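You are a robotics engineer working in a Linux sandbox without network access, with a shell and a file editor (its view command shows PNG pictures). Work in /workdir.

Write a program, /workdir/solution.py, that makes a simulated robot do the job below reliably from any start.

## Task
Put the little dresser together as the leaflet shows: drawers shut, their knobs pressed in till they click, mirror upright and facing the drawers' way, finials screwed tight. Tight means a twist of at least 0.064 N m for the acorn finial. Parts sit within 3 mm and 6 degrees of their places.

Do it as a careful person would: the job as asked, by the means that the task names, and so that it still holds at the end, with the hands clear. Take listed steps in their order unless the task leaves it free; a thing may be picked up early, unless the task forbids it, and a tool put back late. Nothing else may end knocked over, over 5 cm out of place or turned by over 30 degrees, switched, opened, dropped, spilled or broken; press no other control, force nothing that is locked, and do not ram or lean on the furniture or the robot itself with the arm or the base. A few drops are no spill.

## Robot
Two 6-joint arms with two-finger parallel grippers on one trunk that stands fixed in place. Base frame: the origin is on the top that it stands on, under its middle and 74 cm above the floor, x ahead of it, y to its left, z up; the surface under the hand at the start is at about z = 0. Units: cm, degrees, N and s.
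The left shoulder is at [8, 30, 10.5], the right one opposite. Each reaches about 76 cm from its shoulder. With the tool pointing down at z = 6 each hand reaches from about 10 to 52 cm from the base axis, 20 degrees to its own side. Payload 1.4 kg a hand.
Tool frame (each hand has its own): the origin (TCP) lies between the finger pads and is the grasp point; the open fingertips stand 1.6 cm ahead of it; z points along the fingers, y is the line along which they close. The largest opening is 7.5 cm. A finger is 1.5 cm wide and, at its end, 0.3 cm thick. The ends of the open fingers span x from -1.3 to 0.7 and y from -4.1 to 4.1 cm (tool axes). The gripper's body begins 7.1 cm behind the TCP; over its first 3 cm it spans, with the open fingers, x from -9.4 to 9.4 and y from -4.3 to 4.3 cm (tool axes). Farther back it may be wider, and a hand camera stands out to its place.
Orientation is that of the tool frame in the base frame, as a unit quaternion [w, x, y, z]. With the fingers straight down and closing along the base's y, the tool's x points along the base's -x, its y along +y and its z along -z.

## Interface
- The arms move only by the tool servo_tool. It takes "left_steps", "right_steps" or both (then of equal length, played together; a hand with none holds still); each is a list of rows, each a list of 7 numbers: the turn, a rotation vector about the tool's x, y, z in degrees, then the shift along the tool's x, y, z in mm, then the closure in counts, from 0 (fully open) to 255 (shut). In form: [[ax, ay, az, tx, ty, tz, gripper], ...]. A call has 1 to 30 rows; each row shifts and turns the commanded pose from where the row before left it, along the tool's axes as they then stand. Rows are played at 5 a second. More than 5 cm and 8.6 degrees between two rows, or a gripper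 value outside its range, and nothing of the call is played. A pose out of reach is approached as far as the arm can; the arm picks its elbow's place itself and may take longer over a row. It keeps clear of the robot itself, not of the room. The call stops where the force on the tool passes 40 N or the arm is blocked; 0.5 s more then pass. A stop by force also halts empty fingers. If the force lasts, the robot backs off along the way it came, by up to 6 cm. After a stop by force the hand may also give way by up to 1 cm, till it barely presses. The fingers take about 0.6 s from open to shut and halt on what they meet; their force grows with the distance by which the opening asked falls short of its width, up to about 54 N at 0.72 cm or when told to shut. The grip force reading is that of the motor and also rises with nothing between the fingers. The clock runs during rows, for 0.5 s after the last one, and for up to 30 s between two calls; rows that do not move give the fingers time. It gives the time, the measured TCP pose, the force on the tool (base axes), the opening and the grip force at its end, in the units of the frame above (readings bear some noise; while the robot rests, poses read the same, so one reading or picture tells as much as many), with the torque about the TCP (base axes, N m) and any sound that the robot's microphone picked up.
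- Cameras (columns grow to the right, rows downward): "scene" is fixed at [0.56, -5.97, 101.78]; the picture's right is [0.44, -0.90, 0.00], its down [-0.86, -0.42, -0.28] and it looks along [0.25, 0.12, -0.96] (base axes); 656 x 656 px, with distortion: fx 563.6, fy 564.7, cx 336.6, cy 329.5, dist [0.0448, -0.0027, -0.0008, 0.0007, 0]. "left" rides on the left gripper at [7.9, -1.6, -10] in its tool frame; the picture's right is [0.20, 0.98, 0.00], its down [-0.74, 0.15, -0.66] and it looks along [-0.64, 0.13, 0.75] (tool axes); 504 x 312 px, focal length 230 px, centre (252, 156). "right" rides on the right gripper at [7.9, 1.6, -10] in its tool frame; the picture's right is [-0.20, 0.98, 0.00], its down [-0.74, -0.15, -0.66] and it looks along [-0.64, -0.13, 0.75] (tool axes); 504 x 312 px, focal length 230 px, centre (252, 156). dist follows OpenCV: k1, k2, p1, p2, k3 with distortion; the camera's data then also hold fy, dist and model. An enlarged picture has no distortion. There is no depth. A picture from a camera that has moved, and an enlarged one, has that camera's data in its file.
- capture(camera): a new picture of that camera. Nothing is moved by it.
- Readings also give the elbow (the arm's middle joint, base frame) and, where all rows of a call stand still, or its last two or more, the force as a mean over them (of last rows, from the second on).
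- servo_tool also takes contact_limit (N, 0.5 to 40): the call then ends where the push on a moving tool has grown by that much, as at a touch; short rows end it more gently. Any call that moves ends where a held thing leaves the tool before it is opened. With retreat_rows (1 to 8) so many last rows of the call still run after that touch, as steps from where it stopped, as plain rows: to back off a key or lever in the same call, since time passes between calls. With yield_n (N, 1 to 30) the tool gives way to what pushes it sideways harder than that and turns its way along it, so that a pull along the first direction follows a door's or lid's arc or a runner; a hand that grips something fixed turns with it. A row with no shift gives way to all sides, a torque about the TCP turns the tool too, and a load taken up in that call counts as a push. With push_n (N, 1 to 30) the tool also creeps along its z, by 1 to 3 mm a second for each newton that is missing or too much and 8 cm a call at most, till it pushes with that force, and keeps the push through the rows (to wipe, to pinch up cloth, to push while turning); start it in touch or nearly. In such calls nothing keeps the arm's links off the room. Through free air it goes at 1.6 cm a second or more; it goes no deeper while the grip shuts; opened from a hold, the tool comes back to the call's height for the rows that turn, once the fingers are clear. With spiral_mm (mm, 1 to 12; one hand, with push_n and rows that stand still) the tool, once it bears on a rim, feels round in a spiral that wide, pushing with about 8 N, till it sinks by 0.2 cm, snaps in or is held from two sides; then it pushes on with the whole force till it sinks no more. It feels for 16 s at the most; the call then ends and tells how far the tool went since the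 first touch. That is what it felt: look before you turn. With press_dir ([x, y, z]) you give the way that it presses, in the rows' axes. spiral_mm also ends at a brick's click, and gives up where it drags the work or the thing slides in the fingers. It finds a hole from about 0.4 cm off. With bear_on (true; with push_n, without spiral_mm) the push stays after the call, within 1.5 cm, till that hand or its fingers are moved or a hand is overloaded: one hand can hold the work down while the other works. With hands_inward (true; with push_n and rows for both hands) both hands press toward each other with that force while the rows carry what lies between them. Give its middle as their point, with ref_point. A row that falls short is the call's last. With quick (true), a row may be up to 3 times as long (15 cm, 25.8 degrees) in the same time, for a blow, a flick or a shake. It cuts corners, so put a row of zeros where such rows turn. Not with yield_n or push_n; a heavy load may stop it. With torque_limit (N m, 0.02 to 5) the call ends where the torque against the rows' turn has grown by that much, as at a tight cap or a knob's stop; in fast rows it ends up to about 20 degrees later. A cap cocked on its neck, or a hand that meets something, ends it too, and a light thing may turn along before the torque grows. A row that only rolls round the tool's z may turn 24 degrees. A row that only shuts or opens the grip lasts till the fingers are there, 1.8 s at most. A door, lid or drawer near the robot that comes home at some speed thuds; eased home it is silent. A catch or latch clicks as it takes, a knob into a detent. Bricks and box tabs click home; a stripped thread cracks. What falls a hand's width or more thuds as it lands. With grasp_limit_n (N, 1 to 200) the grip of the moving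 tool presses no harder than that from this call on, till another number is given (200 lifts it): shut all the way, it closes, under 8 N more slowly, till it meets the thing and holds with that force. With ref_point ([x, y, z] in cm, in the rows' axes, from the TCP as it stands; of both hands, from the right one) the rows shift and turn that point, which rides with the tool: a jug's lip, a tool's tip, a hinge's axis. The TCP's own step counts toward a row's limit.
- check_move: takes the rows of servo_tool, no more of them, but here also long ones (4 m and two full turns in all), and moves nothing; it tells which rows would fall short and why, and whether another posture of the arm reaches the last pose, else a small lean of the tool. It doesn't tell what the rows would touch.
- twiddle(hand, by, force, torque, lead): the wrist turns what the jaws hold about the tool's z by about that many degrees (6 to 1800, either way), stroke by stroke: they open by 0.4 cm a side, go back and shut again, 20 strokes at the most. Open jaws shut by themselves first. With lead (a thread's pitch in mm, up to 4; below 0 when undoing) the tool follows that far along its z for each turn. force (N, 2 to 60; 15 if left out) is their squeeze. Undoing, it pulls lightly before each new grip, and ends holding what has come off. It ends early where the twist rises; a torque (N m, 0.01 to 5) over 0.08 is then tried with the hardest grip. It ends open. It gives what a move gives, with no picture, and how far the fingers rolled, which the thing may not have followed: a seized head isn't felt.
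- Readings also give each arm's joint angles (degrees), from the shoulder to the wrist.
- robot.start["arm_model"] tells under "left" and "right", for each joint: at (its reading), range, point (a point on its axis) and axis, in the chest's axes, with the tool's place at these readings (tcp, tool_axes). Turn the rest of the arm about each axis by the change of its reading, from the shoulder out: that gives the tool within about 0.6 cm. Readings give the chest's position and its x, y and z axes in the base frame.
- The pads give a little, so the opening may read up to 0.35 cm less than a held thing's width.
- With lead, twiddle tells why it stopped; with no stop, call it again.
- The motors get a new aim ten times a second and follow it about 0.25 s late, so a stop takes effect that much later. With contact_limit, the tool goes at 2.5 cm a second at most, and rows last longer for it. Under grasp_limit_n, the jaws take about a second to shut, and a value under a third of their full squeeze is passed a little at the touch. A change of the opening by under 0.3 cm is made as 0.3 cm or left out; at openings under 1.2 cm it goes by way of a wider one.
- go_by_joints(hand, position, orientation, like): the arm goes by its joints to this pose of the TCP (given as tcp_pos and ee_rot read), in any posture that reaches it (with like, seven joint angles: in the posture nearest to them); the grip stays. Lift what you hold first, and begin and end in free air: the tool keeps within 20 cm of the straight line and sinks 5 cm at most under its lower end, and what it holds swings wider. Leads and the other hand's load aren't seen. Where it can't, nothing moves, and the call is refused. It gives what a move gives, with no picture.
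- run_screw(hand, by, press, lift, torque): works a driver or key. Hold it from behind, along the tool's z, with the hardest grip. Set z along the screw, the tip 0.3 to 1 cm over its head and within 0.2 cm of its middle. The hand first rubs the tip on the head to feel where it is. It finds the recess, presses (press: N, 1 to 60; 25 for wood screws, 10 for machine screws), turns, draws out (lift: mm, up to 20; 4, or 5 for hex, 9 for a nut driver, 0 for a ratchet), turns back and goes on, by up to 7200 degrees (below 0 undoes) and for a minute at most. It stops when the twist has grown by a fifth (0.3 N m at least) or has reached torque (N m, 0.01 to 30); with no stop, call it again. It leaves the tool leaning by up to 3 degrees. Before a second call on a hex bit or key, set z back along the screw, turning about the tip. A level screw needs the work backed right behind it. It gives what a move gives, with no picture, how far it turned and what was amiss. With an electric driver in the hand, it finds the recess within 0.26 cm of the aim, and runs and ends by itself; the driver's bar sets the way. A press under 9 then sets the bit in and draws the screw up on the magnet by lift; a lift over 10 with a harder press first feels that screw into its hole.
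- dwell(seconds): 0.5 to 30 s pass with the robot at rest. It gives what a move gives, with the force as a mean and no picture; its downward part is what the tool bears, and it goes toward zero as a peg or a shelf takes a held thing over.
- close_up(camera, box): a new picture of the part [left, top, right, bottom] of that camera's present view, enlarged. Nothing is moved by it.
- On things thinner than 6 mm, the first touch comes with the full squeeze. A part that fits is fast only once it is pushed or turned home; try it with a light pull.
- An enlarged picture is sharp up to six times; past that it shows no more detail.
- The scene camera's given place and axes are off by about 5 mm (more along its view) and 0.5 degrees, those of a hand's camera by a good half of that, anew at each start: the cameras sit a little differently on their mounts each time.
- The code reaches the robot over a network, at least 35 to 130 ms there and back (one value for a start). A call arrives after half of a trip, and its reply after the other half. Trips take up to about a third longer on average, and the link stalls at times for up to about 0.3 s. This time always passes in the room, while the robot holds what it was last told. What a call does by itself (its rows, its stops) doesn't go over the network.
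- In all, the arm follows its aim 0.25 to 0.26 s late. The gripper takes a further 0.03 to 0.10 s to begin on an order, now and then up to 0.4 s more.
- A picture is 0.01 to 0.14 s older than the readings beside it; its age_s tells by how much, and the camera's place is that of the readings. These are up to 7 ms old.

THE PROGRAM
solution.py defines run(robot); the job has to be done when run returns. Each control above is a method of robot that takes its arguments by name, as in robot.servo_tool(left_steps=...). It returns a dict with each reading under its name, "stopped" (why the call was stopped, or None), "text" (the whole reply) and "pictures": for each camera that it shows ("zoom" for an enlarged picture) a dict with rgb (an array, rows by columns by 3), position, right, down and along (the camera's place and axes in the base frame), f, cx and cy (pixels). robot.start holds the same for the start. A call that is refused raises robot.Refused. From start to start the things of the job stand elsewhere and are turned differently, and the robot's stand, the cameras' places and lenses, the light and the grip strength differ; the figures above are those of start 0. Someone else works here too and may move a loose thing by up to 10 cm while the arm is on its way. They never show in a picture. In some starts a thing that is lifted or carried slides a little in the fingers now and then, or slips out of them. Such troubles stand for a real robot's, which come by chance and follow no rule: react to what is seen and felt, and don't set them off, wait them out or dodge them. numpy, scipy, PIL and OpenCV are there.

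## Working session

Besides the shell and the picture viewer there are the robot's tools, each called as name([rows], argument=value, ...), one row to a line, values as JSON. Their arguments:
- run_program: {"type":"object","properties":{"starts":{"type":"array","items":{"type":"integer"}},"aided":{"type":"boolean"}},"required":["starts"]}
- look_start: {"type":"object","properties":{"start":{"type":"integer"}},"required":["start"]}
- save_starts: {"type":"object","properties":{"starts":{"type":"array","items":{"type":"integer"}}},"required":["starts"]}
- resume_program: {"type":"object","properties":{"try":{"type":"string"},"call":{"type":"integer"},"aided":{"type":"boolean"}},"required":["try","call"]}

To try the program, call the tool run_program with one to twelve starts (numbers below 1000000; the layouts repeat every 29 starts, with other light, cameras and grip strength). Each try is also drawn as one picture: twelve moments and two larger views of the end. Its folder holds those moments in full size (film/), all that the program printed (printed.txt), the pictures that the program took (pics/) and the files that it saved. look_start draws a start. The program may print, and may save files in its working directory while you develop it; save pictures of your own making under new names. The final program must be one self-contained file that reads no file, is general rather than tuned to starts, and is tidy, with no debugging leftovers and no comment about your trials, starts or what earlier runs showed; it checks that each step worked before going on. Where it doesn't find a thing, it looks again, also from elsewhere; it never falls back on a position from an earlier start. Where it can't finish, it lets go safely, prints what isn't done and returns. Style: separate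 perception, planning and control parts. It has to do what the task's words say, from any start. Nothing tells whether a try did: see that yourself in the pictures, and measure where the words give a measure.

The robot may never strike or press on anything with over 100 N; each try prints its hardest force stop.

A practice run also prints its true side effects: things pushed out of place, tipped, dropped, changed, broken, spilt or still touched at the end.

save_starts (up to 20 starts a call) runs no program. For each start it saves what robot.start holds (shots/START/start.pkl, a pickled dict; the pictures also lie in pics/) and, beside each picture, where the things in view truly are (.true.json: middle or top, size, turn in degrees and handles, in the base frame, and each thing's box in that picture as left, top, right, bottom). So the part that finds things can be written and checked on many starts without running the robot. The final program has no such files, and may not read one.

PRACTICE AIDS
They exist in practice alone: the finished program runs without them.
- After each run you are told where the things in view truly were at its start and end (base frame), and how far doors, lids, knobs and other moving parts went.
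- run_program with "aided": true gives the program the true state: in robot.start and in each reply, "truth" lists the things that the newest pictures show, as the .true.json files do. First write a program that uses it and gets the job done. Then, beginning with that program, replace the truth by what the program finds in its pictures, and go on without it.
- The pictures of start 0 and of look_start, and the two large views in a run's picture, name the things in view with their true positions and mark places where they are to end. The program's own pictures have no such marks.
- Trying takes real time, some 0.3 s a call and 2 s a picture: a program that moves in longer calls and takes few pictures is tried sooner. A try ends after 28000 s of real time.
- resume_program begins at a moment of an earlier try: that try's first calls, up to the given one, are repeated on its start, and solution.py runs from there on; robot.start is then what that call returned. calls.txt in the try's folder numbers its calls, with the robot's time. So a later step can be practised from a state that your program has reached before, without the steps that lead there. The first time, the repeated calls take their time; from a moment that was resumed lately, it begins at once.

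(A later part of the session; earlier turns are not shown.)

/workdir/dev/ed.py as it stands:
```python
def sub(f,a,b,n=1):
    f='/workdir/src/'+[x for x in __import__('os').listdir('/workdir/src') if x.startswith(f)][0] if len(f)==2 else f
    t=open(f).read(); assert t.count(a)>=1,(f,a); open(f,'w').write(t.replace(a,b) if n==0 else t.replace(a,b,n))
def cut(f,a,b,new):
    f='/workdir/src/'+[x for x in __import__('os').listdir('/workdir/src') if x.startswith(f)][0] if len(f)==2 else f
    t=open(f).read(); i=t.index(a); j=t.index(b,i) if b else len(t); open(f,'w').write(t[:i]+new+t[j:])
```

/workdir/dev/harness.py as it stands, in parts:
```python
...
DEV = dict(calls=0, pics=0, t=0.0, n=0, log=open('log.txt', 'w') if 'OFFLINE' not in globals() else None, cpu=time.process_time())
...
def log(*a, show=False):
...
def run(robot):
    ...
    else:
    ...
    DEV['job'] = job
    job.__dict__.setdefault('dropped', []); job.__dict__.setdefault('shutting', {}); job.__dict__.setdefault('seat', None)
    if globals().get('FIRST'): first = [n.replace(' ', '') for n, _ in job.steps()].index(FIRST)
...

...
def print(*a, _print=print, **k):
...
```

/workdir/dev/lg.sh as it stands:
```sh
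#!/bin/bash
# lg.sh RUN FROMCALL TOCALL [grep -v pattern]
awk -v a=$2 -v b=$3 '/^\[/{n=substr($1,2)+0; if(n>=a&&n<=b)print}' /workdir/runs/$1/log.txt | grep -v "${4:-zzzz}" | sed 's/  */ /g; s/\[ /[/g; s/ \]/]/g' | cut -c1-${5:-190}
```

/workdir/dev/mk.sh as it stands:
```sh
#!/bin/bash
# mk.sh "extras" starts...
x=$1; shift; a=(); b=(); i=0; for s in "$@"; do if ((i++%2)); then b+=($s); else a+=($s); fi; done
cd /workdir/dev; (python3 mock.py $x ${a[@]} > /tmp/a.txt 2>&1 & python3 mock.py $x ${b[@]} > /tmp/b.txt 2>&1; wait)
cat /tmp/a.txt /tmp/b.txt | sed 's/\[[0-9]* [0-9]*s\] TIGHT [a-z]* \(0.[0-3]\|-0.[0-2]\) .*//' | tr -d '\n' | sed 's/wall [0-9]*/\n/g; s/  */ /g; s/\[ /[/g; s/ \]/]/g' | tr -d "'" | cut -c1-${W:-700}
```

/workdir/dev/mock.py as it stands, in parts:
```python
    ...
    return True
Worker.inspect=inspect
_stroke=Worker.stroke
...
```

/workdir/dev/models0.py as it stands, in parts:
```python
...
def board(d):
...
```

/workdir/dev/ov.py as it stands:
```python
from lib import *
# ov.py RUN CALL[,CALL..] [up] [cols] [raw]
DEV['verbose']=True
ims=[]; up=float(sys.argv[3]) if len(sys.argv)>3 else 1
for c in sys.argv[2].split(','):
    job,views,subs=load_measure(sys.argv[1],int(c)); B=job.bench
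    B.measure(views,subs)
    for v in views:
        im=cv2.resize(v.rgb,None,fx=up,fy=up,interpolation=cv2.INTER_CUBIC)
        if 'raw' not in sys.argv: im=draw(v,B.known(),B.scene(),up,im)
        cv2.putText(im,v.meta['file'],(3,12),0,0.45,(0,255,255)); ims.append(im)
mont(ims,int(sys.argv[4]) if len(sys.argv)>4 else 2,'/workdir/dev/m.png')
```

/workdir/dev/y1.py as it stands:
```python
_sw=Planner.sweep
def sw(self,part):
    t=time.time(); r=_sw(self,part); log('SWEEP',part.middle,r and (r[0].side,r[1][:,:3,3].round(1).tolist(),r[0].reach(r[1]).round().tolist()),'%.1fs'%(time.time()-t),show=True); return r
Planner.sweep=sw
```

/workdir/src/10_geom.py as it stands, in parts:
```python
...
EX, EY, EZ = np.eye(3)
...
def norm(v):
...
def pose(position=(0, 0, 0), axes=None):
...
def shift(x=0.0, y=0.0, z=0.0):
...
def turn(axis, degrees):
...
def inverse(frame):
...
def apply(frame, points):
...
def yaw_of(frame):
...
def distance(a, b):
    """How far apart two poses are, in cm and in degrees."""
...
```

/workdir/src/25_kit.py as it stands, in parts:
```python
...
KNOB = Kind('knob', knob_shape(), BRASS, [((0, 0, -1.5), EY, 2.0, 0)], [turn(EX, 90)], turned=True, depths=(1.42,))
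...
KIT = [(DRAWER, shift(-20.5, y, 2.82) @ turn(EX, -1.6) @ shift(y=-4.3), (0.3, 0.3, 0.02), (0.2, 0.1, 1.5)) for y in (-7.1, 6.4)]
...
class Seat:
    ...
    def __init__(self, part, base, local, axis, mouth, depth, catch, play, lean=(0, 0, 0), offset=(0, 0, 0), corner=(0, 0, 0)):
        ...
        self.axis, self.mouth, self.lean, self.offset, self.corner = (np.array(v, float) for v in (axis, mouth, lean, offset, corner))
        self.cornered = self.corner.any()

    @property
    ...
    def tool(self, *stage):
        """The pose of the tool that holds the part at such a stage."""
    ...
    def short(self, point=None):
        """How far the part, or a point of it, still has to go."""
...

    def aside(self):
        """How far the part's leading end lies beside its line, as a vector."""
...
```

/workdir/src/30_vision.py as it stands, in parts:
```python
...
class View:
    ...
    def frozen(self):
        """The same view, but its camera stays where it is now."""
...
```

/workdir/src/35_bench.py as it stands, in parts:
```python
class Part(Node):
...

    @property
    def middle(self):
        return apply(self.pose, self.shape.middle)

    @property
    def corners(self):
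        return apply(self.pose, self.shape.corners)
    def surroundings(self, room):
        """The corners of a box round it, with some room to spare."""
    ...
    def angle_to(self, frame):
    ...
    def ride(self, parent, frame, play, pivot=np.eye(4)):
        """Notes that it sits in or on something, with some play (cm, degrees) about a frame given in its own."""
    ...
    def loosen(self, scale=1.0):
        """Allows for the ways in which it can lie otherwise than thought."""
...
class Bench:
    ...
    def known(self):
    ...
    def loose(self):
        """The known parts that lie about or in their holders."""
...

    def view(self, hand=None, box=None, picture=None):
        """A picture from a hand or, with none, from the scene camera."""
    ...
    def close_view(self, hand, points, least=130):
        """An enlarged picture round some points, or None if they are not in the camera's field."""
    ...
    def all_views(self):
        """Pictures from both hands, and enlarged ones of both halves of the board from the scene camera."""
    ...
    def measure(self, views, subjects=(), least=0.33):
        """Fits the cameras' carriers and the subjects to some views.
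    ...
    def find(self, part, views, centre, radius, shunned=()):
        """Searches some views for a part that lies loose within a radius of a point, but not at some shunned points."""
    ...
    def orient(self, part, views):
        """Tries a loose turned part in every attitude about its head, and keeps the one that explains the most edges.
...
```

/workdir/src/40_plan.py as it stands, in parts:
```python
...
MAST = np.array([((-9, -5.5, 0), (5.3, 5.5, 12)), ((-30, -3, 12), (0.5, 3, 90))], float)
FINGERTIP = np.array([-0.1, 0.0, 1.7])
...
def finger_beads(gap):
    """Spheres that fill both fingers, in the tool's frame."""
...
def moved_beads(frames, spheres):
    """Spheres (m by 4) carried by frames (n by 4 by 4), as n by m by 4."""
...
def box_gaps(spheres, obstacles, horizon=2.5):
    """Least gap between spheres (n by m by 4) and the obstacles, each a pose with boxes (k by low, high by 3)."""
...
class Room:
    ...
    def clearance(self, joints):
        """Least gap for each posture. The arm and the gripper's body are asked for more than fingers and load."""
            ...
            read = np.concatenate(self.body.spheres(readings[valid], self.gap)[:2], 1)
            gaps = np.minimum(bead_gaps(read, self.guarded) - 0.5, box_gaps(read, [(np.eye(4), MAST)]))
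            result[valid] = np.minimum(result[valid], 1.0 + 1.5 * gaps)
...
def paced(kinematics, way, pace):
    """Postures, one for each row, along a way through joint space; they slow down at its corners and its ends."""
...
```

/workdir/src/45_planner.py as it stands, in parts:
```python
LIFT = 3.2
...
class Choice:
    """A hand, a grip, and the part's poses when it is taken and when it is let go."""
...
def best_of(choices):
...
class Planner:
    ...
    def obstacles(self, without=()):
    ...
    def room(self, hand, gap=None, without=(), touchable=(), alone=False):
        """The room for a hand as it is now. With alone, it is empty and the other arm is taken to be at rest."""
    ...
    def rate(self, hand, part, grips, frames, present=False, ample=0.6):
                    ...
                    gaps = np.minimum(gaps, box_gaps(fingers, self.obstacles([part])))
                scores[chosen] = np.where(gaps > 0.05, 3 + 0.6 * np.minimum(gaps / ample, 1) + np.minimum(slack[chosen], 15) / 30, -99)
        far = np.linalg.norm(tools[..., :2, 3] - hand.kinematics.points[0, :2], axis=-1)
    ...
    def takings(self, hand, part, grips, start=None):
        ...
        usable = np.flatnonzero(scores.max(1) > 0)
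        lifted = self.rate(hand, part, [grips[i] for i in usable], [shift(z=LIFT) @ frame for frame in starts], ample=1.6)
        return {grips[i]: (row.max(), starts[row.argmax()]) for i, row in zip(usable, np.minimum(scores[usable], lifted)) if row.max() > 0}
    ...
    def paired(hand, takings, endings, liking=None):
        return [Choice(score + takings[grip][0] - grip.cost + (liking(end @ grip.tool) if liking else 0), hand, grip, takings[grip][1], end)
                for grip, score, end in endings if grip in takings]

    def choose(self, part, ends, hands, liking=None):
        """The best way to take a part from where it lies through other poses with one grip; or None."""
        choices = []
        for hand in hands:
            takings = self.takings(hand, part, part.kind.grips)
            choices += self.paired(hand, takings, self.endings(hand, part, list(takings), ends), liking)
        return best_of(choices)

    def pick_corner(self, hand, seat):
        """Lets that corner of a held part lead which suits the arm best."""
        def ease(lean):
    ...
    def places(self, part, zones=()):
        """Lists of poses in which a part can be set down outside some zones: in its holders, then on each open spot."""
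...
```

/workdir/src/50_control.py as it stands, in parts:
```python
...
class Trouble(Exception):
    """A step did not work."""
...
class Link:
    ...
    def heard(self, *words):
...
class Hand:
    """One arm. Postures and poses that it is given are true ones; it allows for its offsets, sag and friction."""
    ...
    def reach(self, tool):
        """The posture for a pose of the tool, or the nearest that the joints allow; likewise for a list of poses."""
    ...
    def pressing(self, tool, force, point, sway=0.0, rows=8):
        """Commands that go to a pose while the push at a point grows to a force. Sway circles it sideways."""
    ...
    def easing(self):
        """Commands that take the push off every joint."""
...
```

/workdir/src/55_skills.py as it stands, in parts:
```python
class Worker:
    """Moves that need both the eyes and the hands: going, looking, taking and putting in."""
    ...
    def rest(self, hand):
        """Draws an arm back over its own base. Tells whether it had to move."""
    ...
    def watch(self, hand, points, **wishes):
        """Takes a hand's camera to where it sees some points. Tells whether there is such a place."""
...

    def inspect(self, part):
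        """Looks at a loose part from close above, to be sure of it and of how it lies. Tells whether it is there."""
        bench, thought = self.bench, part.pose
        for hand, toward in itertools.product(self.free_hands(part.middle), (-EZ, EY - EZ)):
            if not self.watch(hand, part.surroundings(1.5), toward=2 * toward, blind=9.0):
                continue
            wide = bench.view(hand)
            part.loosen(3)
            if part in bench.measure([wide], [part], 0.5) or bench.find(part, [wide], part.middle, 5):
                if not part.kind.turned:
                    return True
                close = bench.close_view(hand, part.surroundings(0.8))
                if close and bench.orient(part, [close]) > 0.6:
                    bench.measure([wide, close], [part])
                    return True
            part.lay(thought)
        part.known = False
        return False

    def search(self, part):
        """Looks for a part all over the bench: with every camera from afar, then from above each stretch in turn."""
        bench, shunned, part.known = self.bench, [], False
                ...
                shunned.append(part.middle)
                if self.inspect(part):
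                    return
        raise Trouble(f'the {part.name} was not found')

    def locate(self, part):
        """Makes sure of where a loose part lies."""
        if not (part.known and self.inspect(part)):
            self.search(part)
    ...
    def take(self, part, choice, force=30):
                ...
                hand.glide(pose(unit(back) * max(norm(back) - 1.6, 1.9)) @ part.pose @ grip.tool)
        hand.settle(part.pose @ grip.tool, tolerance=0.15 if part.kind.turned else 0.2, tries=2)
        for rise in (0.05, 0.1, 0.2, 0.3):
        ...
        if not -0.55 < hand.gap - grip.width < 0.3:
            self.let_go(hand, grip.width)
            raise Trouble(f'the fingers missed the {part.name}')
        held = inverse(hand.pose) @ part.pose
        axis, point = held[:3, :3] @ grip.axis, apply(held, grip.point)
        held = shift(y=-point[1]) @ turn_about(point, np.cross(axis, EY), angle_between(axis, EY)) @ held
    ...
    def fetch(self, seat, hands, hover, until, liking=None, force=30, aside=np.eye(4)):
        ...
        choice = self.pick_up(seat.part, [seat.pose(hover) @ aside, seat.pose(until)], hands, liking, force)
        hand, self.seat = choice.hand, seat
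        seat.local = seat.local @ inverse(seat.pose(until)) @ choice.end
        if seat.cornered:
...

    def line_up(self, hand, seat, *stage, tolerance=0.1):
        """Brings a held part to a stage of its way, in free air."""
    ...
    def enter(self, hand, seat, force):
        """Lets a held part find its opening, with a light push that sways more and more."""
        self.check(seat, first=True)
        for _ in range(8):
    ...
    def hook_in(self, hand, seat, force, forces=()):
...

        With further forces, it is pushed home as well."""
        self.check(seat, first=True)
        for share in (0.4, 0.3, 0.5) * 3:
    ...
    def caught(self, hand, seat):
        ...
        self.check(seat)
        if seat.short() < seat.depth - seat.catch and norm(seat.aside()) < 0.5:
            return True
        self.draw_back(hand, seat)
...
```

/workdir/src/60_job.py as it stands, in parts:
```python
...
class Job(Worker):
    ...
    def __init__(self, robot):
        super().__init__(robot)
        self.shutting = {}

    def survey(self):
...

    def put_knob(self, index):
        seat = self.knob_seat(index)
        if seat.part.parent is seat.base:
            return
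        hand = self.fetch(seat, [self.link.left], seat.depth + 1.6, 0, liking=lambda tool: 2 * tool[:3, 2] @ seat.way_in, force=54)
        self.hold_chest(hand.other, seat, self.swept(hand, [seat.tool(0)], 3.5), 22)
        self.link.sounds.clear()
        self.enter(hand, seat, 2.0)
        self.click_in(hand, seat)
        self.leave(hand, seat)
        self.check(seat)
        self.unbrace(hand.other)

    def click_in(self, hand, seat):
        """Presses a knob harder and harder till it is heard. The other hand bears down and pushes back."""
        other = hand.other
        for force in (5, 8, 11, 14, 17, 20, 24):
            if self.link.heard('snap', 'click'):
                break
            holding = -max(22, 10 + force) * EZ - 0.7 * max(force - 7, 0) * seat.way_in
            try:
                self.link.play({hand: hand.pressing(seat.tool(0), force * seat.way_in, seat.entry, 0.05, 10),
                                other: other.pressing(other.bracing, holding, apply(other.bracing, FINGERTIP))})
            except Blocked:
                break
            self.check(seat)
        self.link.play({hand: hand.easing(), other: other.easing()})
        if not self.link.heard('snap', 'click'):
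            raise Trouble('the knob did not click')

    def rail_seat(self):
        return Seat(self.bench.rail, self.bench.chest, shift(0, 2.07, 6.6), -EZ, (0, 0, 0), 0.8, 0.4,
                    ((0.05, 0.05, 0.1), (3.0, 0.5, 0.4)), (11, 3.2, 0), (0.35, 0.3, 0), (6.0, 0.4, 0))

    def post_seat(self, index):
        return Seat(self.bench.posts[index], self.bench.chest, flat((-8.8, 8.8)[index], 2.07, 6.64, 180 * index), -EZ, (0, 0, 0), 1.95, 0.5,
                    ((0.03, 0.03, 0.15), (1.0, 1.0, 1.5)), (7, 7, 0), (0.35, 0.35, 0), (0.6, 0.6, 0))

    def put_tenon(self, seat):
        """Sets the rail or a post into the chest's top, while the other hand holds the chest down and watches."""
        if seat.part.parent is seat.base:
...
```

```bash
cd /workdir; dev/lg.sh 045_start19 92 135 'stops so\|measure' 190; python3 dev/tr.py 045_start19 drawer,chest all | cut -c1-1500
```

```text
[92 175s] glide left want [0.06 0. 0.12 0.04 0.17 -0.05] left [0.06 0. 0.01 0.04 0.18 -0.05] err [0.09 0.05 -0.]
[94 175s] check drawer in -0.48 tip -0.48 aside [0.11 0. 0.09] turn [1.3 -0.1 0.]
[95 177s] glide left want [0.8 0.32 -0.42 0.13 0.11 -0.82] left [0.08 0.31 -0.12 -0.34 0.02 -0.13] err [0.12 -0.15 -0.16]
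[96 181s] press left [1.5 -0.1 0.] (0.1, 14) moved [-0.04 0.03 0.05] turned [0.1 -0.1 0.1]
[97 184s] press left [1.5 -0.1 0.] (0.25, 14) moved [0.36 -0.31 -0.15] turned [-0.3 -0.5 0.3]
[98 187s] press left [1.5 -0.1 0.] (0.1, 12) moved [0.9 0.02 -0.02] turned [-0.2 -0.4 -0.]
[100 187s] check drawer in 1.32 tip 1.32 aside [0.05 0. 0.09] turn [0.2 -0.1 0.]
[101 190s] glide left want [3.01 2.45 -3.69 1.51 -0.44 -2.99] left [0.35 0.51 -0.38 -0.17 0.38 -0.13] err [0.41 -0.04 -0.17]
[102 192s] glide left want [3.9 4.1 -6.12 2.11 0.1 -3.67] left [0.13 0.61 -0.6 -0.13 0.56 0.08] err [0.35 -0.13 -0.16]
[104 192s] check drawer in 6.27 tip 6.27 aside [-0.06 0. 0.04] turn [-0.5 0. -0.2]
[106 195s] gap left 3.08 None -> 3.16 0.0
[108 199s] AIM ANEW left [-2.92 -4.05 4.83 -4.91 7.98 0.66] -> [0. 0. 0. 0. 0. 0.]
[108 199s] TROUBLE drawer 1: something holds the left arm back < put_drawer leave let_go glide follow
[112 204s] glide right want [-0. -0.23 -4.21 4.44 -0. 0.] left [-0.01 -0.08 0.14 -0.32 0.1 -0.] err [0.06 0.05 -0.01]
[116 204s] review che 0.80/644 dra 0.63/36 kno 0.54/35 kno 0.63/39 rai 0.81/235 pos 0.69/375 pos 0.75/409 mir 0.78/640 fin 0.74/149 fin 0.68/142 [] cpu 1.2
[117 209s] travel right to [27.25 -30. 19.62] q [0. -28. 22. -24. 0. 0.] left [-0.34 0.72 0.21 -0.62 0.4 -0.29] cpu 0.0
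[118 215s] travel left to [22.64 -6.47 10.1] q [-60. 35. -25. -10. 0. 57.] left [0.43 0.96 -0.54 0.28 -0.51 -0.56] cpu 0.1
[120 220s] travel left to [23.1 -2.61 10.43] q [-74. 17. 2. -33. 22. -23.] left [0.04 -0.95 0.01 -0.1 0.05 0.42] cpu 0.0
[121 226s] travel right to [33.77 -6.73 11.58] q [25. 25. -7. -15. 22. -56.] left [0.2 0.14 -0.17 0.82 -0.05 -0.23] cpu 0.1
[123 228s] glide right want [-0.04 0.6 3.92 -3.45 0.21 0.01] left [-0.04 0.41 -0.16 -0.31 -0.43 0.11] err [0.22 -0.05 -0.27]
[124 231s] press right [-0. -0. -14.] () moved [-0.02 0.01 -0.03] turned [0.5 0.3 0.1]
[125 232s] glide left want [0.1 -0.44 0.6 -1.07 0.09 0.59] left [0.09 -0.46 0.54 -0.71 0.08 -0.09] err [0.09 -0.01 0.06]
[126 235s] gap left 0 15 -> 0.0 17.5
[127 237s] glide left want [0.1 1.1 6.51 -7.81 0.06 -0.18] left [0.14 0.4 0.4 -0.19 -0.05 0.21] err [0.02 0.18 -0.43]
[128 240s] glide left want [6.17 3.13 -3.16 -1.6 -1.59 -6.03] left [0.37 0.02 0.15 -0.11 0.12 -0.26] err [0.25 0.18 -0.05]
[129 242s] press left [3. -0.2 0.] () moved [0.52 0.02 0.1] turned [-0.4 -0.7 0.1]
[134 243s] check drawer in 9.68 tip 9.68 aside [-0. 0. 0.] turn [-0.1 -0. -0.1]
[135 247s] glide left want [-1.8 -2.06 -3.15 6.35 -0.06 2.22] left [-0.24 -0.47 -0.41 0.16 -0.02 0.44] err [-0.13 -0.21 0.47]
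045_start19 1:chest[34.2,-0.5,4.9]173/0 1:drawer[27.5,19.5,2.8]-93/88 1:drawer[41.0,18.9,2.8]-93/88 60:chest[36.3,-1.1,4.9]-108/0 61:chest[36.9,-1.3,4.9]-94/0 77:drawer[27.3,19.7,3.9]-92/88 78:drawer[27.3,19.7,5.7]-92/88 80:drawer[24.2,-5.9,4.2]-93/90 90:drawer[25.2,-6.0,4.6]-94/92 96:drawer[25.7,-5.8,4.9]-94/90 98:drawer[27.0,-6.0,4.7]-94/91 101:drawer[28.8,-6.1,4.7]-94/90 102:drawer[31.9,-6.2,4.7]-94/90 128:drawer[34.7,-6.4,4.6]-95/90 151:drawer[41.0,18.9,4.0]-92/88 152:drawer[40.9,18.8,5.6]-92/88 154:drawer[24.6,5.0,4.6]-93/90 163:drawer[25.8,4.5,4.4]-94/91 179:drawer[26.4,4.8,4.4]-94/90 208:drawer[27.0,4.6,4.5]-94/91 209:drawer[27.7,4.6,4.6]-94/91 212:drawer[29.8,4.5,4.6]-94/91 213:drawer[32.9,4.3,4.6]-94/91 226:drawer[35.4,4.1,4.6]-94/90 282:drawer[35.3,-6.4,4.7]-94/90
```

```bash
cd /workdir; dev/lg.sh 045_start19 152 214 'stops so\|measure\|glide' 150; cd dev; python3 ov.py 045_start19 104,116 1 3
```

```text
[153 275s] travel right to [27.33 -29.88 19.43] q [0. -28. 22. -24. 0. 0.] left [-0.38 0.35 0.06 -0.48 0.23 0.48] cpu 0.0
[153 275s] near limit left [-61.8 6.8 -9.9 -2.9 -3.8 -30.3]
[154 280s] travel left to [17.89 5.27 5.99] q [-68. 11. 18. -29. -0. -25.] left [-0.07 0.12 -0.13 0.01 0.43 -0.32] cpu 0.1
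[155 286s] travel right to [39.07 3.25 11.7] q [33. 40. -30. -16. 21. -81.] left [0.49 0.22 -0.28 0.45 -0.3 -0.72] cpu 0.0
[158 291s] press right [-0. -0. -14.] () moved [-0.01 0.02 -0.05] turned [1.2 -0.1 0.]
[162 291s] check drawer in -1.83 tip -1.83 aside [-0.25 -0. -0.16] turn [-0.4 -0.1 0.5]
[167 295s] check drawer in -0.47 tip -0.47 aside [0.13 -0. 0.11] turn [1.3 -0.1 -0.3]
[172 299s] check drawer in -0.39 tip -0.39 aside [0.15 -0. 0.13] turn [1.4 -0.1 -0.1]
[176 301s] check drawer in -0.28 tip -0.28 aside [-0. -0. 0.15] turn [1.6 -0.1 0.1]
[178 307s] press left [1.5 -0.1 0.] (0.1, 14) moved [0.07 -0.02 -0.24] turned [0.4 0.3 0.]
[179 310s] press left [1.5 -0.1 0.] (0.25, 14) moved [0.03 0.07 0.12] turned [0.5 0.4 0.1]
[180 314s] press left [1.5 -0.1 0.] (0.45, 14) moved [-0. 0.2 -0.13] turned [0.6 0.3 0.]
[182 314s] check drawer in -0.02 tip -0.02 aside [-0.33 -0. -0.38] turn [-0.5 0.6 0.]
[189 320s] check drawer in -0.11 tip -0.11 aside [-0.17 -0. 0.1] turn [1.6 0.1 0.3]
[193 323s] check drawer in -0.42 tip -0.42 aside [0.12 -0. 0.05] turn [1.3 -0.1 -0.2]
[195 328s] press left [1.5 -0.1 0.] (0.1, 14) moved [0.16 -0.06 -0.12] turned [0.4 0.1 -0.]
[196 332s] press left [1.5 -0.1 0.] (0.25, 14) moved [-0.01 0.01 -0.02] turned [0.6 -0. -0.1]
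[197 336s] press left [1.5 -0.1 0.] (0.45, 14) moved [-0.02 -0.05 0.02] turned [0.5 0.5 -0.1]
[199 336s] check drawer in 0.00 tip 0.00 aside [-0.02 -0. -0.18] turn [-0.6 0.4 -0.]
[206 342s] check drawer in -0.38 tip -0.38 aside [0.07 -0. 0.] turn [1.5 -0.1 0.1]
[208 347s] press left [1.5 -0.1 0.] (0.1, 14) moved [0.54 -0.03 -0.07] turned [0.1 -0.8 -0.2]
[209 351s] press left [1.5 -0.1 0.] (0.1, 12) moved [0.7 -0.14 0.13] turned [0.1 -0.9 -0.2]
[211 351s] check drawer in 1.39 tip 1.39 aside [0.05 -0. 0.11] turn [1. 0.3 0.]
[0 0s]   measure 2 drawer ev 0.78/203 mv 0.03/0.2 chest ev 0.76/233 mv 0.03/0.0 hands 0.04/0.2 0.01/0.0 cpu 0.5
[0 0s]   measure 4  hands 0.12/0.3 0.02/0.1 cpu 0.4
```

View /workdir/dev/m.png

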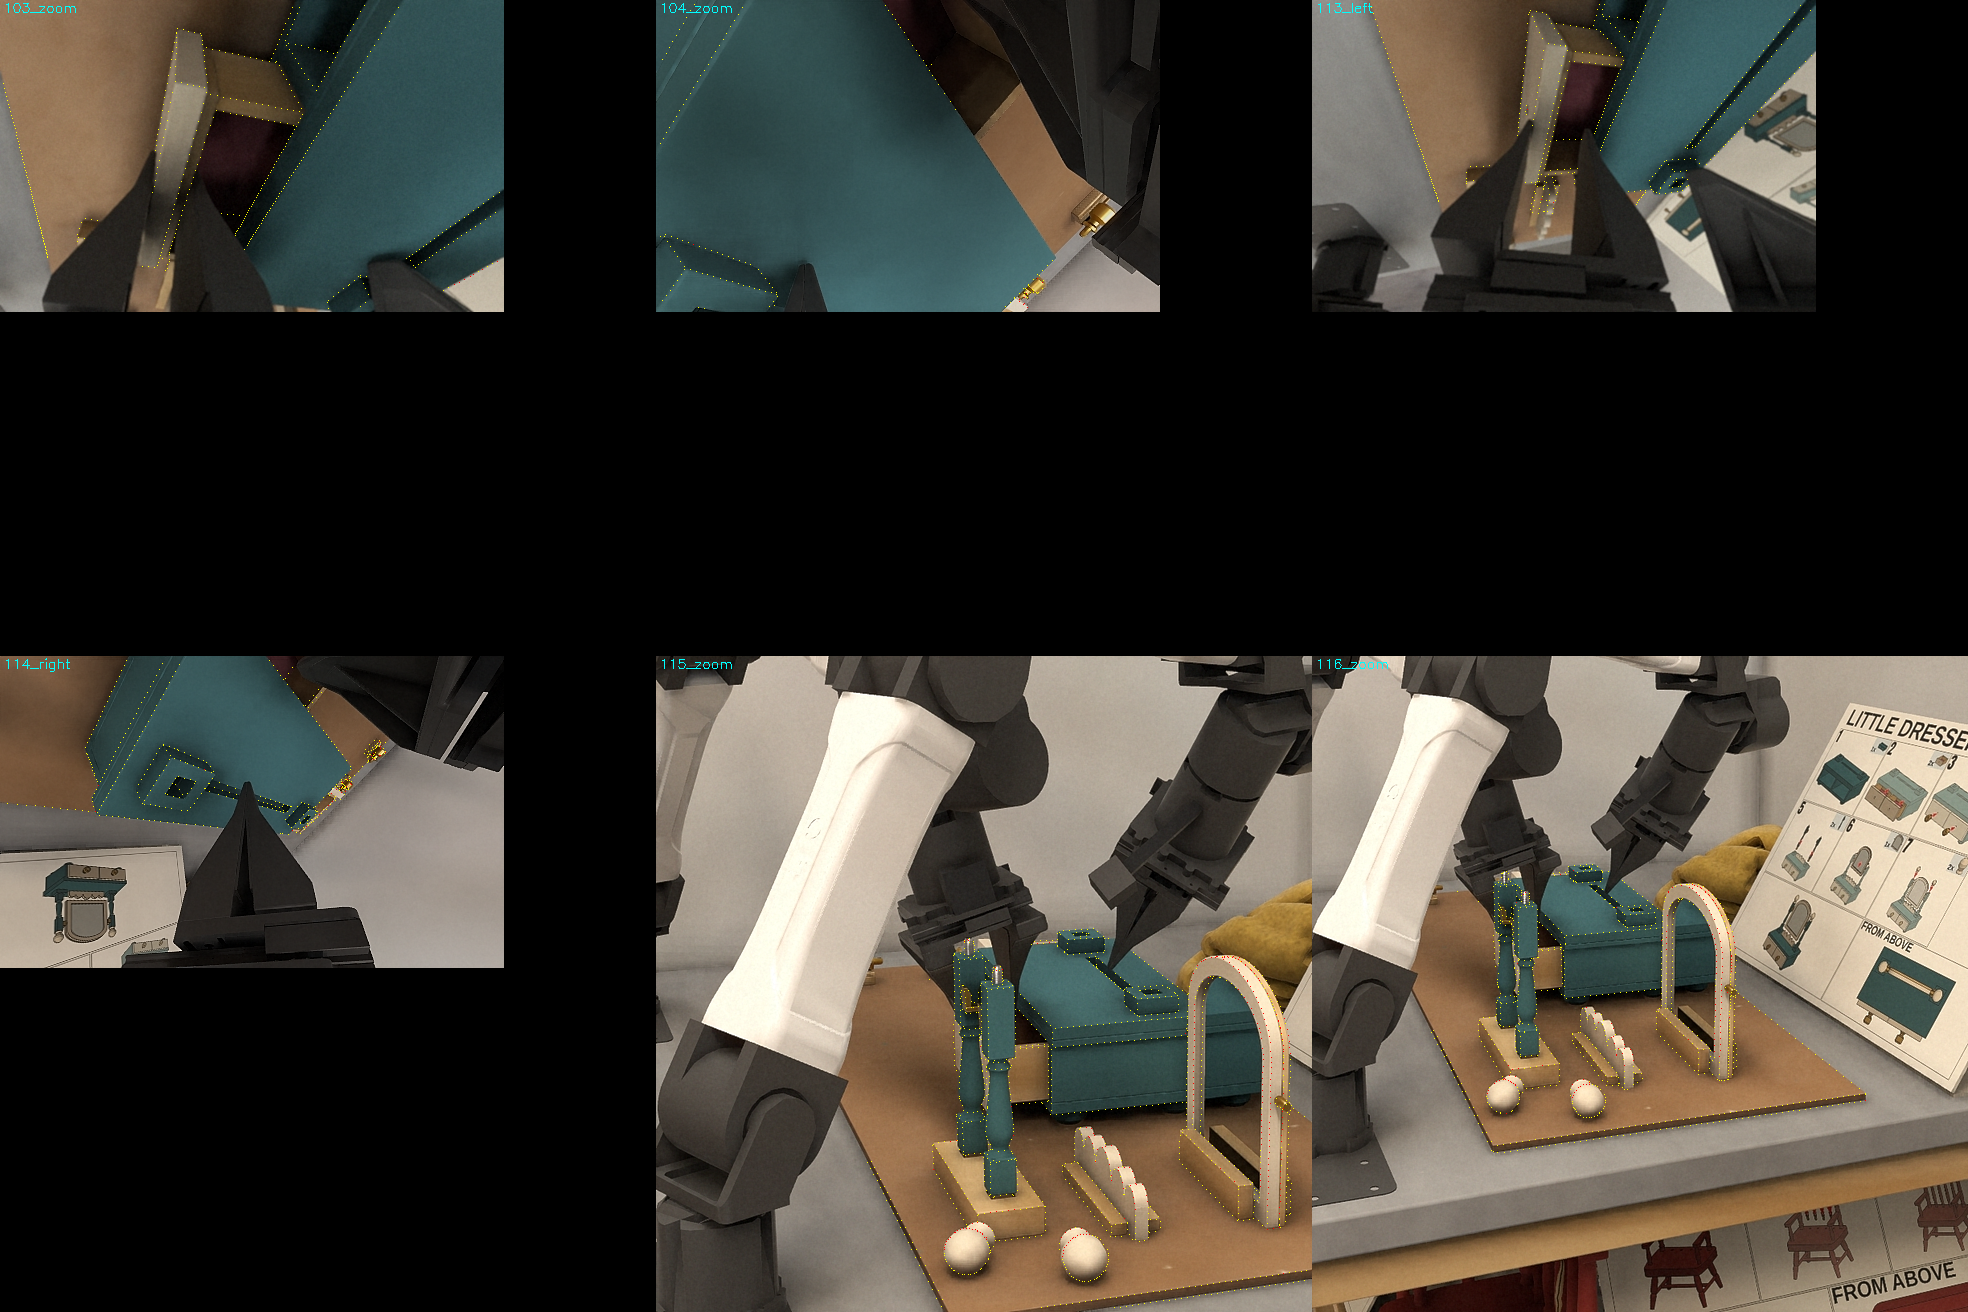

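```bash
cd /workdir/dev; python3 - <<'E'
from ed import *
sub('35','''    def view(self, hand=None, box=None, picture=None):''','''    def holders(self, part):
        """The pose and the play in each holder that suits a part and has no other in it."""
        homes = [(self.board.pose @ home, play) for kind, home, *play in KIT if kind is part.kind]
        return [(frame, play) for frame, play in homes
                if all(distance(other.pose, frame)[0] > 2 for other in self.known() if other is not part)]

    def lodge(self, part):
        """Tells whether a loose part lies in a holder, and if so notes that."""
        for frame, play in self.holders(part):
            if norm((apply(frame, part.shape.middle) - part.middle)[:2]) < 1.6 and part.angle_to(frame) < 20:
                part.ride(self.board, frame, play)
                return True
        return False

    def view(self, hand=None, box=None, picture=None):''')
cut('55','    def inspect(self, part):','    def search(self, part):','''    def inspect(self, part):
        """Looks at a loose part from close above, to be sure of it and of how it lies. Tells whether it is there."""
        bench, thought = self.bench, (part.parent, part.local, part.play)
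        for hand, toward in itertools.product(self.free_hands(part.middle), (-EZ, EY - EZ)):
            if not self.watch(hand, part.surroundings(1.5), toward=2 * toward, blind=9.0):
                continue
            wide = bench.view(hand)
            part.loosen(3)
            if part in bench.measure([wide], [part], 0.5) or bench.find(part, [wide], part.middle, 5):
                if not part.kind.turned:
                    return True
                close = bench.close_view(hand, part.surroundings(0.8))
                if close and (bench.lodge(part) or bench.orient(part, [close]) > 0.6):
                    part.loosen(4 if part.play else 1)
                    if part in bench.measure([wide, close], [part], 0.5):
                        return True
            part.known, (part.parent, part.local, part.play) = True, thought
        part.known = False
        return False

''')
sub('55','''                if self.inspect(part):
                    return
        raise Trouble(f'the {part.name} was not found')''','''                if self.inspect(part):
                    return
            for frame, play in bench.holders(part) if radius > 18 else []:
                part.ride(bench.board, frame, play)
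                if self.inspect(part):
                    return
        raise Trouble(f'the {part.name} was not found')''')
sub('55',"tolerance=0.15 if part.kind.turned else 0.2, tries=2)","tolerance=0.15 if part.kind.turned else 0.2, tries=3 + 2 * part.kind.turned)")
sub('55','''            self.let_go(hand, grip.width)
            raise Trouble(f'the fingers missed''','''            self.let_go(hand, grip.width)
            if part in self.bench.loose():
                self.locate(part)
            raise Trouble(f'the fingers missed''')
sub('55','''        hand, self.seat = choice.hand, seat
''','''        hand, self.seat, seat.until = choice.hand, seat, until
''')
sub('25','''        self.cornered = self.corner.any()
''','''        self.cornered, self.until = self.corner.any(), 0.0
''')
sub('55','''    def line_up(self, hand, seat,''','''    def size_up(self, hand, seat):
        """Measures a held part before it goes in, and sets it down again if the fingers would be in its way."""
        self.check(seat, first=True)
        if box_gaps(moved_beads(seat.tool(seat.until)[None], finger_beads(hand.gap)), self.planner.obstacles())[0] < 0.1:
            self.unbrace(hand.other)
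            self.put_away(hand)
            raise Trouble(f'the {seat.part.name} sits badly in the hand')

    def line_up(self, hand, seat,''')
sub('55','''sways more and more."""
        self.check(seat, first=True)''','''sways more and more."""
        self.size_up(hand, seat)''')
sub('55','''pushed home as well."""
        self.check(seat, first=True)''','''pushed home as well."""
        self.size_up(hand, seat)''')
cut('60','    def put_knob(self, index):','    def rail_seat(self):','''    def put_knob(self, index):
        """Sets a knob into its hole and presses it home. One that is in the hole already is gripped anew there."""
        seat, hand = self.knob_seat(index), self.link.left

        def liking(tool):
            return 2 * tool[:3, 2] @ seat.way_in

        if seat.part in self.clicked:
            return
        entered = seat.part.parent is seat.base
        if entered:
            choice = self.planner.choose(seat.part, [], [hand], liking)
            if choice is None:
                raise Trouble('the knob cannot be reached')
            self.take(seat.part, choice, 54)
            seat.local = seat.local @ turn(EZ, yaw_of(inverse(seat.pose()) @ seat.part.pose))
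        else:
            self.fetch(seat, [hand], seat.depth + 1.6, 0, liking, 54)
        self.hold_chest(hand.other, seat, self.swept(hand, [seat.tool(0)], 3.5), 22)
        self.link.sounds.clear()
        if not entered:
            self.enter(hand, seat, 2.0)
        try:
            self.click_in(hand, seat)
        finally:
            self.leave(hand, seat)
        self.check(seat)
        self.unbrace(hand.other)

    def click_in(self, hand, seat):
        """Presses a knob harder and harder till it is heard. The other hand bears down and pushes back."""
        other = hand.other
        with contextlib.suppress(Blocked):
            for force in (5, 8, 11, 14, 16, 18, 21):
                holding = -max(22, 10 + force) * EZ - 0.7 * max(force - 7, 0) * seat.way_in
                self.link.play({hand: hand.pressing(seat.tool(0), force * seat.way_in, seat.entry, 0.05, 10),
                                other: other.pressing(other.bracing, holding, apply(other.bracing, FINGERTIP))})
                if self.link.heard('snap', 'click'):
                    break
                self.check(seat)
        self.link.play({hand: hand.easing(), other: other.easing()})
        if not self.link.heard('snap', 'click'):
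            raise Trouble('the knob did not click')
        self.clicked.append(seat.part)
        self.check(seat)

''')
sub('60',"        self.shutting = {}\n","        self.shutting, self.clicked = {}, []\n")
cut('45','    def choose(self, part, ends, hands, liking=None):','    def pick_corner','''    def choose(self, part, ends, hands, liking=None):
        """The best way to take a part from where it lies through other poses, if any, with one grip; or None."""
        choices = []
        for hand in hands:
            takings = self.takings(hand, part, part.kind.grips)
            endings = self.endings(hand, part, list(takings), ends) if ends else [(grip, *found) for grip, found in takings.items()]
            choices += self.paired(hand, takings, endings, liking)
        return best_of(choices)

''')
E
sed -i "s/job.__dict__.setdefault('seat', None)/job.__dict__.setdefault('seat', None); job.__dict__.setdefault('clicked', [])/" harness.py; grep -n "def yaw_of" -A4 ../src/10_geom.py; grep -n "def mirror_seat" -B12 ../src/60_job.py | head -30
```

```text
64:def yaw_of(frame):
65-    return float(np.degrees(np.arctan2(frame[1, 0], frame[0, 0])))
66-
67-
68-def angle_between(a, b):
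190-            return
191-        hand = self.fetch(seat, self.link.hands, seat.depth + 2.0, 0, force=54)
192-        ahead = self.swept(hand, [seat.tool(seat.depth + 0.6, 1, 1), seat.tool(0)], hand.gap + 1.5)
193-        across = seat.entry - hand.camera.pose[:3, 3]
194-        braced = self.brace(hand.other, seat, ahead, 16, blind=5.0, across=across)
195-        if not braced:
196-            self.watch_entry(hand, seat, across=across)
197-        self.hook_in(hand, seat, 5.0 if braced else 2.2, (5, 10, 15, 20, 27))
198-        self.leave(hand, seat)
199-        self.check(seat)
200-        self.unbrace(hand.other)
201-
202:    def mirror_seat(self):
```

```bash
cd /workdir/dev; python3 - <<'E'
from ed import *
cut('60','        self.hold_chest(hand.other, seat, self.swept(hand, [seat.tool(0)], 3.5), 22)','    def click_in(','''        try:
            self.hold_chest(hand.other, seat, self.swept(hand, [seat.tool(0)], 3.5), 22)
            self.link.sounds.clear()
            if not entered:
                self.enter(hand, seat, 2.0)
            self.click_in(hand, seat)
        finally:
            if hand.load and seat.caught:
                self.leave(hand, seat)
        self.check(seat)
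        self.unbrace(hand.other)

''')
sub('25','''    def aside(self):''','''    @property
    def caught(self):
        """Whether the part is so far in that it has surely found its opening."""
        return self.short() < self.depth - self.catch and norm(self.aside()) < 0.5

    def aside(self):''')
sub('55',"        if seat.short() < seat.depth - seat.catch and norm(seat.aside()) < 0.5:\n","        if seat.caught:\n")
sub('55','''            if part in bench.measure([wide], [part], 0.5) or bench.find(part, [wide], part.middle, 5):
                if not part.kind.turned:
''','''            if part in bench.measure([wide], [part], 0.5) or bench.find(part, [wide], part.middle, 5):
                if not part.kind.turned or part not in bench.loose():
''')
sub('55','''"""Looks at a loose part from close above''','''"""Looks at a part from close above''')
sub('55','''                if part in self.bench.loose():
                    self.locate(part)
                raise Trouble(f'the {part.name} is not where it was')''','''                self.locate(part)
                raise Trouble(f'the {part.name} is not where it was')''')
sub('55','''            if part in self.bench.loose():
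                self.locate(part)
            raise Trouble(f'the fingers missed''','''            self.locate(part)
            raise Trouble(f'the fingers missed''')
cut('55','    def search(self, part):','    def locate(self, part):','''    def search(self, part):
        """Looks for a part with every camera from afar, then in its holders, then over each stretch of the bench in turn."""
        bench, last, shunned, part.known = self.bench, part.middle, [], False
        for hand in self.link.hands:
            self.rest(hand)
        if self.spot(part, bench.all_views(), bench.board.middle, 48, shunned):
            return
        for frame, play in bench.holders(part):
            part.ride(bench.board, frame, play)
            if self.inspect(part):
                return
        stretches = apply(bench.board.pose, [(x, y, 0) for x in (0, 18, -18, 35, -35) for y in (-14, -1, 12)])
        for middle in sorted(stretches, key=lambda point: norm(point - last)):
            hand = self.free_hands(middle)[0]
            if (self.watch(hand, middle + 7 * np.array([EX, -EX, EY, -EY]), toward=-2 * EZ)
                    and self.spot(part, [bench.view(hand)], middle, 18, shunned)):
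                return
        raise Trouble(f'the {part.name} was not found')

    def spot(self, part, views, middle, radius, shunned):
        """Inspects what looks like a part in some views, near a point. False leads join the shunned places."""
        self.bench.measure(views)
        views = [view.frozen() for view in views]
        for _ in range(3):
            if not self.bench.find(part, views, middle, radius, shunned):
                break
            shunned.append(part.middle)
            if self.inspect(part):
                return True
        return False

''')
sub('55','"""Makes sure of where a loose part lies."""','"""Makes sure of where a part lies."""')
sub('40',"box_gaps(read, [(np.eye(4), MAST)]))","box_gaps(read, [(np.eye(4), MAST)]) - 0.3)")
E
cat > y2.py <<'E'
_su=Worker.size_up
def su(self,hand,seat):
    g=box_gaps(moved_beads(seat.tool(seat.until)[None], finger_beads(hand.gap)), self.planner.obstacles())[0]
    if g<0.45: log('SZ',seat.part.name,g.round(2),show=True)
    _su(self,hand,seat)
Worker.size_up=su
_ci=Job.click_in
def ci(self,hand,seat):
    if not DEV.get('once'): DEV['once']=1; raise Trouble('test no click')
    _ci(self,hand,seat)
Job.click_in=ci
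Worker.review=lambda self: []
E
sed -i 's/^Worker.inspect=inspect/Worker.inspect=lambda self,part: (inspect(self,part), self.bench.lodge(part) if part.kind is KNOB and part.parent is None else 0)[0]/' mock.py
W=600 ./mk.sh "y1.py y2.py" 5 8 19 7
```

```text
S5 [92] knob 1: test no click[112 238s] TIGHT left -2.6 [travel, take, take, pick_up][115 253s] TIGHT left -2.3 [take, take, pick_up][116 255s] TIGHT left -0.7 [settle, take, take][251 610s] TIGHT right 0.4 [lift, pick_up, fetch, put_finial, attempt][391 983s] end pics 159 cpu 20 
S19 [2 10s] MOVE finial right [[14.0, -1.0], [35.0, -7.0]][129 307s] SZ knob 0.09[138] knob 2: the knob sits badly in the hand[278 699s] TIGHT right 0.4 [take, take, pick_up][422 1063s] end pics 165 cpu 20 
S8 [94] knob 1: test no click[113 254s] MOVE knob left [[-32.0, -8.0], [-32.0, 1.0]][403 1011s] end pics 162 cpu 23 
S7 [108 253s] MOVE knob left [[-32.0, -8.0], [-32.0, 1.0]][254 637s] MOVE finial right [[24.0, -17.0], [-1.0, -14.0]][257 642s] TIGHT right 0.4 [settle, take, take][419 1053s] end pics 165 cpu 25 
```

```bash
cd /workdir/dev; cat > y2.py <<'E'
_su=Worker.size_up
def su(self,hand,seat):
    g=box_gaps(moved_beads(seat.tool(seat.until)[None], finger_beads(hand.gap)), self.planner.obstacles())[0]
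    if seat.part.kind is KNOB: log('SZ',g.round(2),(seat.tool(0)[:3,2]@seat.way_in).round(2),hand.reach(seat.tool(0)).round(),show=True)
    self.check(seat)
Worker.size_up=su
LAST='knob2'
E
W=600 ./mk.sh "y2.py" 0 3 5 9 10 11 12 15 17 19
```

```text
S0 [86 201s] SZ 0.76 0.71 [-70. 12. 22. -53. 42. 63.][97 220s] MOVE knob left [[-32.0, -8.0], [-32.0, 1.0]][125 290s] SZ 0.76 0.71 [-62. -11. 46. -61. 38. 53.][384 976s] end pics 159 cpu 16 
S5 [85 192s] SZ 0.85 0.77 [-74. 18. 16. -54. 47. 64.][97 212s] TIGHT left -2.6 [travel, take, take, pick_up][99 223s] TIGHT left -2.3 [take, take, pick_up][100 225s] TIGHT left -0.7 [settle, take, take][112 256s] SZ 0.85 0.77 [-67. -4. 42. -64. 44. 55.][235 582s] TIGHT right 0.4 [lift, pick_up, fetch, put_finial, attempt][375 955s] end pics 156 cpu 19 
S10 [87 213s] SZ 0.85 0.77 [-74. 16. 19. -55. 47. 64.][98 233s] MOVE knob left [[-32.0, -8.0], [-32.0, 1.0]][127 302s] SZ 0.85 0.77 [-67. -6. 44. -64. 44. 55.][314 792s] TIGHT right 0.4 [settle, take, take][396 1009s] end pics 159 cpu 20 
S12 [28 63s] TIGHT right -0.5 [travel, brace, hold_chest, put_drawer, attempt][96 228s] SZ 0.77 0.71 [-71. 15. 19. -52. 42. 63.][107 247s] MOVE knob left [[-32.0, -8.0], [-32.0, 1.0]][135 314s] SZ 0.77 0.71 [-63. -7. 43. -61. 39. 53.][247 604s] MOVE finial right [[26.0, -6.0], [-1.0, -11.0]][415 1035s] end pics 165 cpu 20 
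S17 [2 8s] MOVE finial right [[12.0, -1.0], [32.0, -11.0]][103 245s] SZ 0.76 0.71 [-73. 22. 9. -48. 42. 65.][114 264s] MOVE knob left [[-32.0, -8.0], [-32.0, 1.0]][141 331s] SZ 0.76 0.71 [-66. -0. 36. -59. 40. 57.][403 1022s] end pics 162 cpu 19 
S3 [87 206s] SZ 0.86 0.77 [-74. 18. 16. -52. 48. 67.][112 263s] SZ 0.09 0.42 [-54. 3. 26. -44. 20. 53.][288 722s] MOVE finial right [[39.0, -15.0], [0.0, -11.0]][389 981s] end pics 159 cpu 22 
S9 [2 9s] MOVE finial right [[13.0, -0.0], [33.0, -3.0]][100 236s] SZ 0.87 0.77 [-72. 7. 31. -61. 46. 59.][113 262s] TIGHT left -1.1 [travel, take, take, pick_up][115 271s] TIGHT left -0.9 [take, take, pick_up][116 273s] TIGHT left -0.3 [settle, take, take][125 299s] SZ 0.76 0.71 [-58. -15. 50. -64. 36. 46.][387 977s] end pics 159 cpu 20 
S11 [84 188s] SZ 0.75 0.71 [-71. 19. 12. -45. 43. 71.][95 208s] MOVE knob left [[-32.0, -8.0], [-32.0, 1.0]][123 278s] SZ 0.75 0.71 [-66. -3. 38. -54. 42. 63.][384 949s] end pics 159 cpu 16 
S15 [96 228s] SZ 0.76 0.71 [-69. 8. 26. -54. 42. 63.][107 249s] MOVE knob left [[-31.0, -8.0], [-31.0, 1.0]][135 320s] SZ 0.76 0.71 [-60. -15. 49. -60. 38. 51.][397 1010s] end pics 162 cpu 17 
S19 [2 10s] MOVE finial right [[14.0, -1.0], [35.0, -7.0]][104 250s] SZ 0.85 0.77 [-75. 19. 15. -55. 47. 63.][129 307s] SZ 0.09 0.42 [-55. 6. 23. -45. 19. 50.][253 636s] TIGHT right 0.4 [take, take, pick_up][397 1000s] end pics 159 cpu 18 
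```

```bash
cd /workdir/dev; python3 - <<'E'
from ed import *
sub('45','''        return [Choice(score + takings[grip][0] - grip.cost + (liking(end @ grip.tool) if liking else 0), hand, grip, takings[grip][1], end)
                for grip, score, end in endings if grip in takings]''','''        """Choices that join a taking with an ending. Liking rates the tool's last pose; far below zero, it rules it out."""
        choices = [Choice(score + takings[grip][0] - grip.cost + (liking(end @ grip.tool) if liking else 0), hand, grip, takings[grip][1], end)
                   for grip, score, end in endings if grip in takings]
        return [choice for choice in choices if choice.score > -9]''')
sub('60','''            return 2 * tool[:3, 2] @ seat.way_in
''','''            along = tool[:3, 2] @ seat.way_in
            return 2 * along if along > 0.6 else -99
''')
sub('45',"[shift(z=LIFT) @ frame for frame in starts], ample=1.6)","[shift(z=LIFT + 0.6) @ frame for frame in starts], ample=1.6)")
sub('45',"np.where(gaps > 0.05, 3 +","np.where(gaps > ample / 10, 3 +")
E
cat > y3.py <<'E'
_f2=Hand.follow
def f2(self,way,pace=1.0,free=True):
    P=DEV['job'].planner; room=P.room(self); room.obstacles=room.obstacles[:2]; Q=paced(self.kinematics,np.vstack([self.posture,way]),1.0); g=room.clearance(Q)
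    if g.min()<0.2: print('\nWHY',g.argmin(),len(g),Q[g.argmin()].round()); why(room,Q[g.argmin()])
    return _f2(self,way,pace,free)
Hand.follow=f2
E
W=900 ./mk.sh "y1.py y3.py" 3 5 9 12 14 19
```

```text
S3 [98 226s] MOVE knob left [[-31.0, -8.0], [-31.0, 1.0]][303 753s] MOVE finial right [[39.0, -15.0], [0.0, -11.0]][404 1012s] end pics 162 cpu 31 
S9 [2 9s] MOVE finial right [[13.0, -0.0], [33.0, -3.0]][111 256s] MOVE knob left [[-31.0, -8.0], [-32.0, 1.0]][402 1003s] end pics 162 cpu 31 
S14 WHY 0 33 [1. 26. -19. -6. 1. -1.]arm [2.5, 0.4] other [49.2] self [-7.4]gripper [2.5, 2.3] other [45.7] self [9.4]fingers [2.5, 2.5] other [46.2] self [21.5][2 9s] MOVE finial right [[13.0, 1.0], [34.0, -11.0]][115 277s] MOVE knob left [[-32.0, -8.0], [-32.0, 1.0]][322 820s] SWEEP [11.7 -28.8 1.21] (right, [[11.3, -25.9, 2.1], [14.3, -31.1, 2.1]], [[14.0, 8.0, 50.0, -18.0, -4.0, -56.0], [-1.0, 11.0, 45.0, -19.0, -14.0, -43.0]]) 3.5sWHY 1 2 [27. -4. 55. -23. -8. 46.]arm [2.5, 2.5] other [20.5] self [-7.4]gripper [2.3, 2.5] other [27.2] self [0.7]fingers [0.1, 2.5] other [34.4] self [1.1]WHY 0 2 [27. -4. 55. -23. -8. 46.]arm [2.5, 2.5] other [20.5] self [-7.4]gripper [2.4, 2.5] other [27.2] self [0.7]fingers [0.1, 2.5] other [34.3] self [1.1]WHY 0 2 [27. -4. 55. -23. -8. 46.]arm [2.5, 2.5] other [20.5] self [-7.4]gripper [2.4, 2.5] other [27.2] self [0.6]fingers [0.1, 2.5] other [34.3]
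S5 [96 211s] MOVE knob left [[-32.0, -8.0], [-32.0, 1.0]][249 599s] TIGHT right 0.4 [f2, lift, pick_up, fetch, put_finial]WHY 1 2 [-29. -16. 55. -67. 19. 4.]arm [2.5, 2.5] other [26.1] self [-7.4]gripper [2.5, 2.5] other [34.1] self [4.]fingers [0.1, 2.5] other [36.6] self [15.8][389 971s] end pics 159 cpu 28 
S12 WHY 0 27 [0. 26. -19. -6. 1. -1.]arm [2.5, -0.2] other [9.2] self [-7.4]gripper [2.5, 1.6] other [12.3] self [9.2]fingers [2.5, 2.2] other [20.6] self [21.1][28 63s] TIGHT right -0.5 [f2, travel, brace, hold_chest, put_drawer, attempt][107 247s] MOVE knob left [[-32.0, -8.0], [-32.0, 1.0]][252 619s] MOVE finial right [[26.0, -6.0], [-1.0, -11.0]][419 1048s] end pics 165 cpu 30 
S19 [2 10s] MOVE finial right [[14.0, -1.0], [35.0, -7.0]][115 270s] MOVE knob left [[-32.0, -8.0], [-31.0, 1.0]][411 1030s] end pics 162 cpu 26 
```

```bash
cd /workdir; python3 dev/build.py
```

```text
(no output)
```

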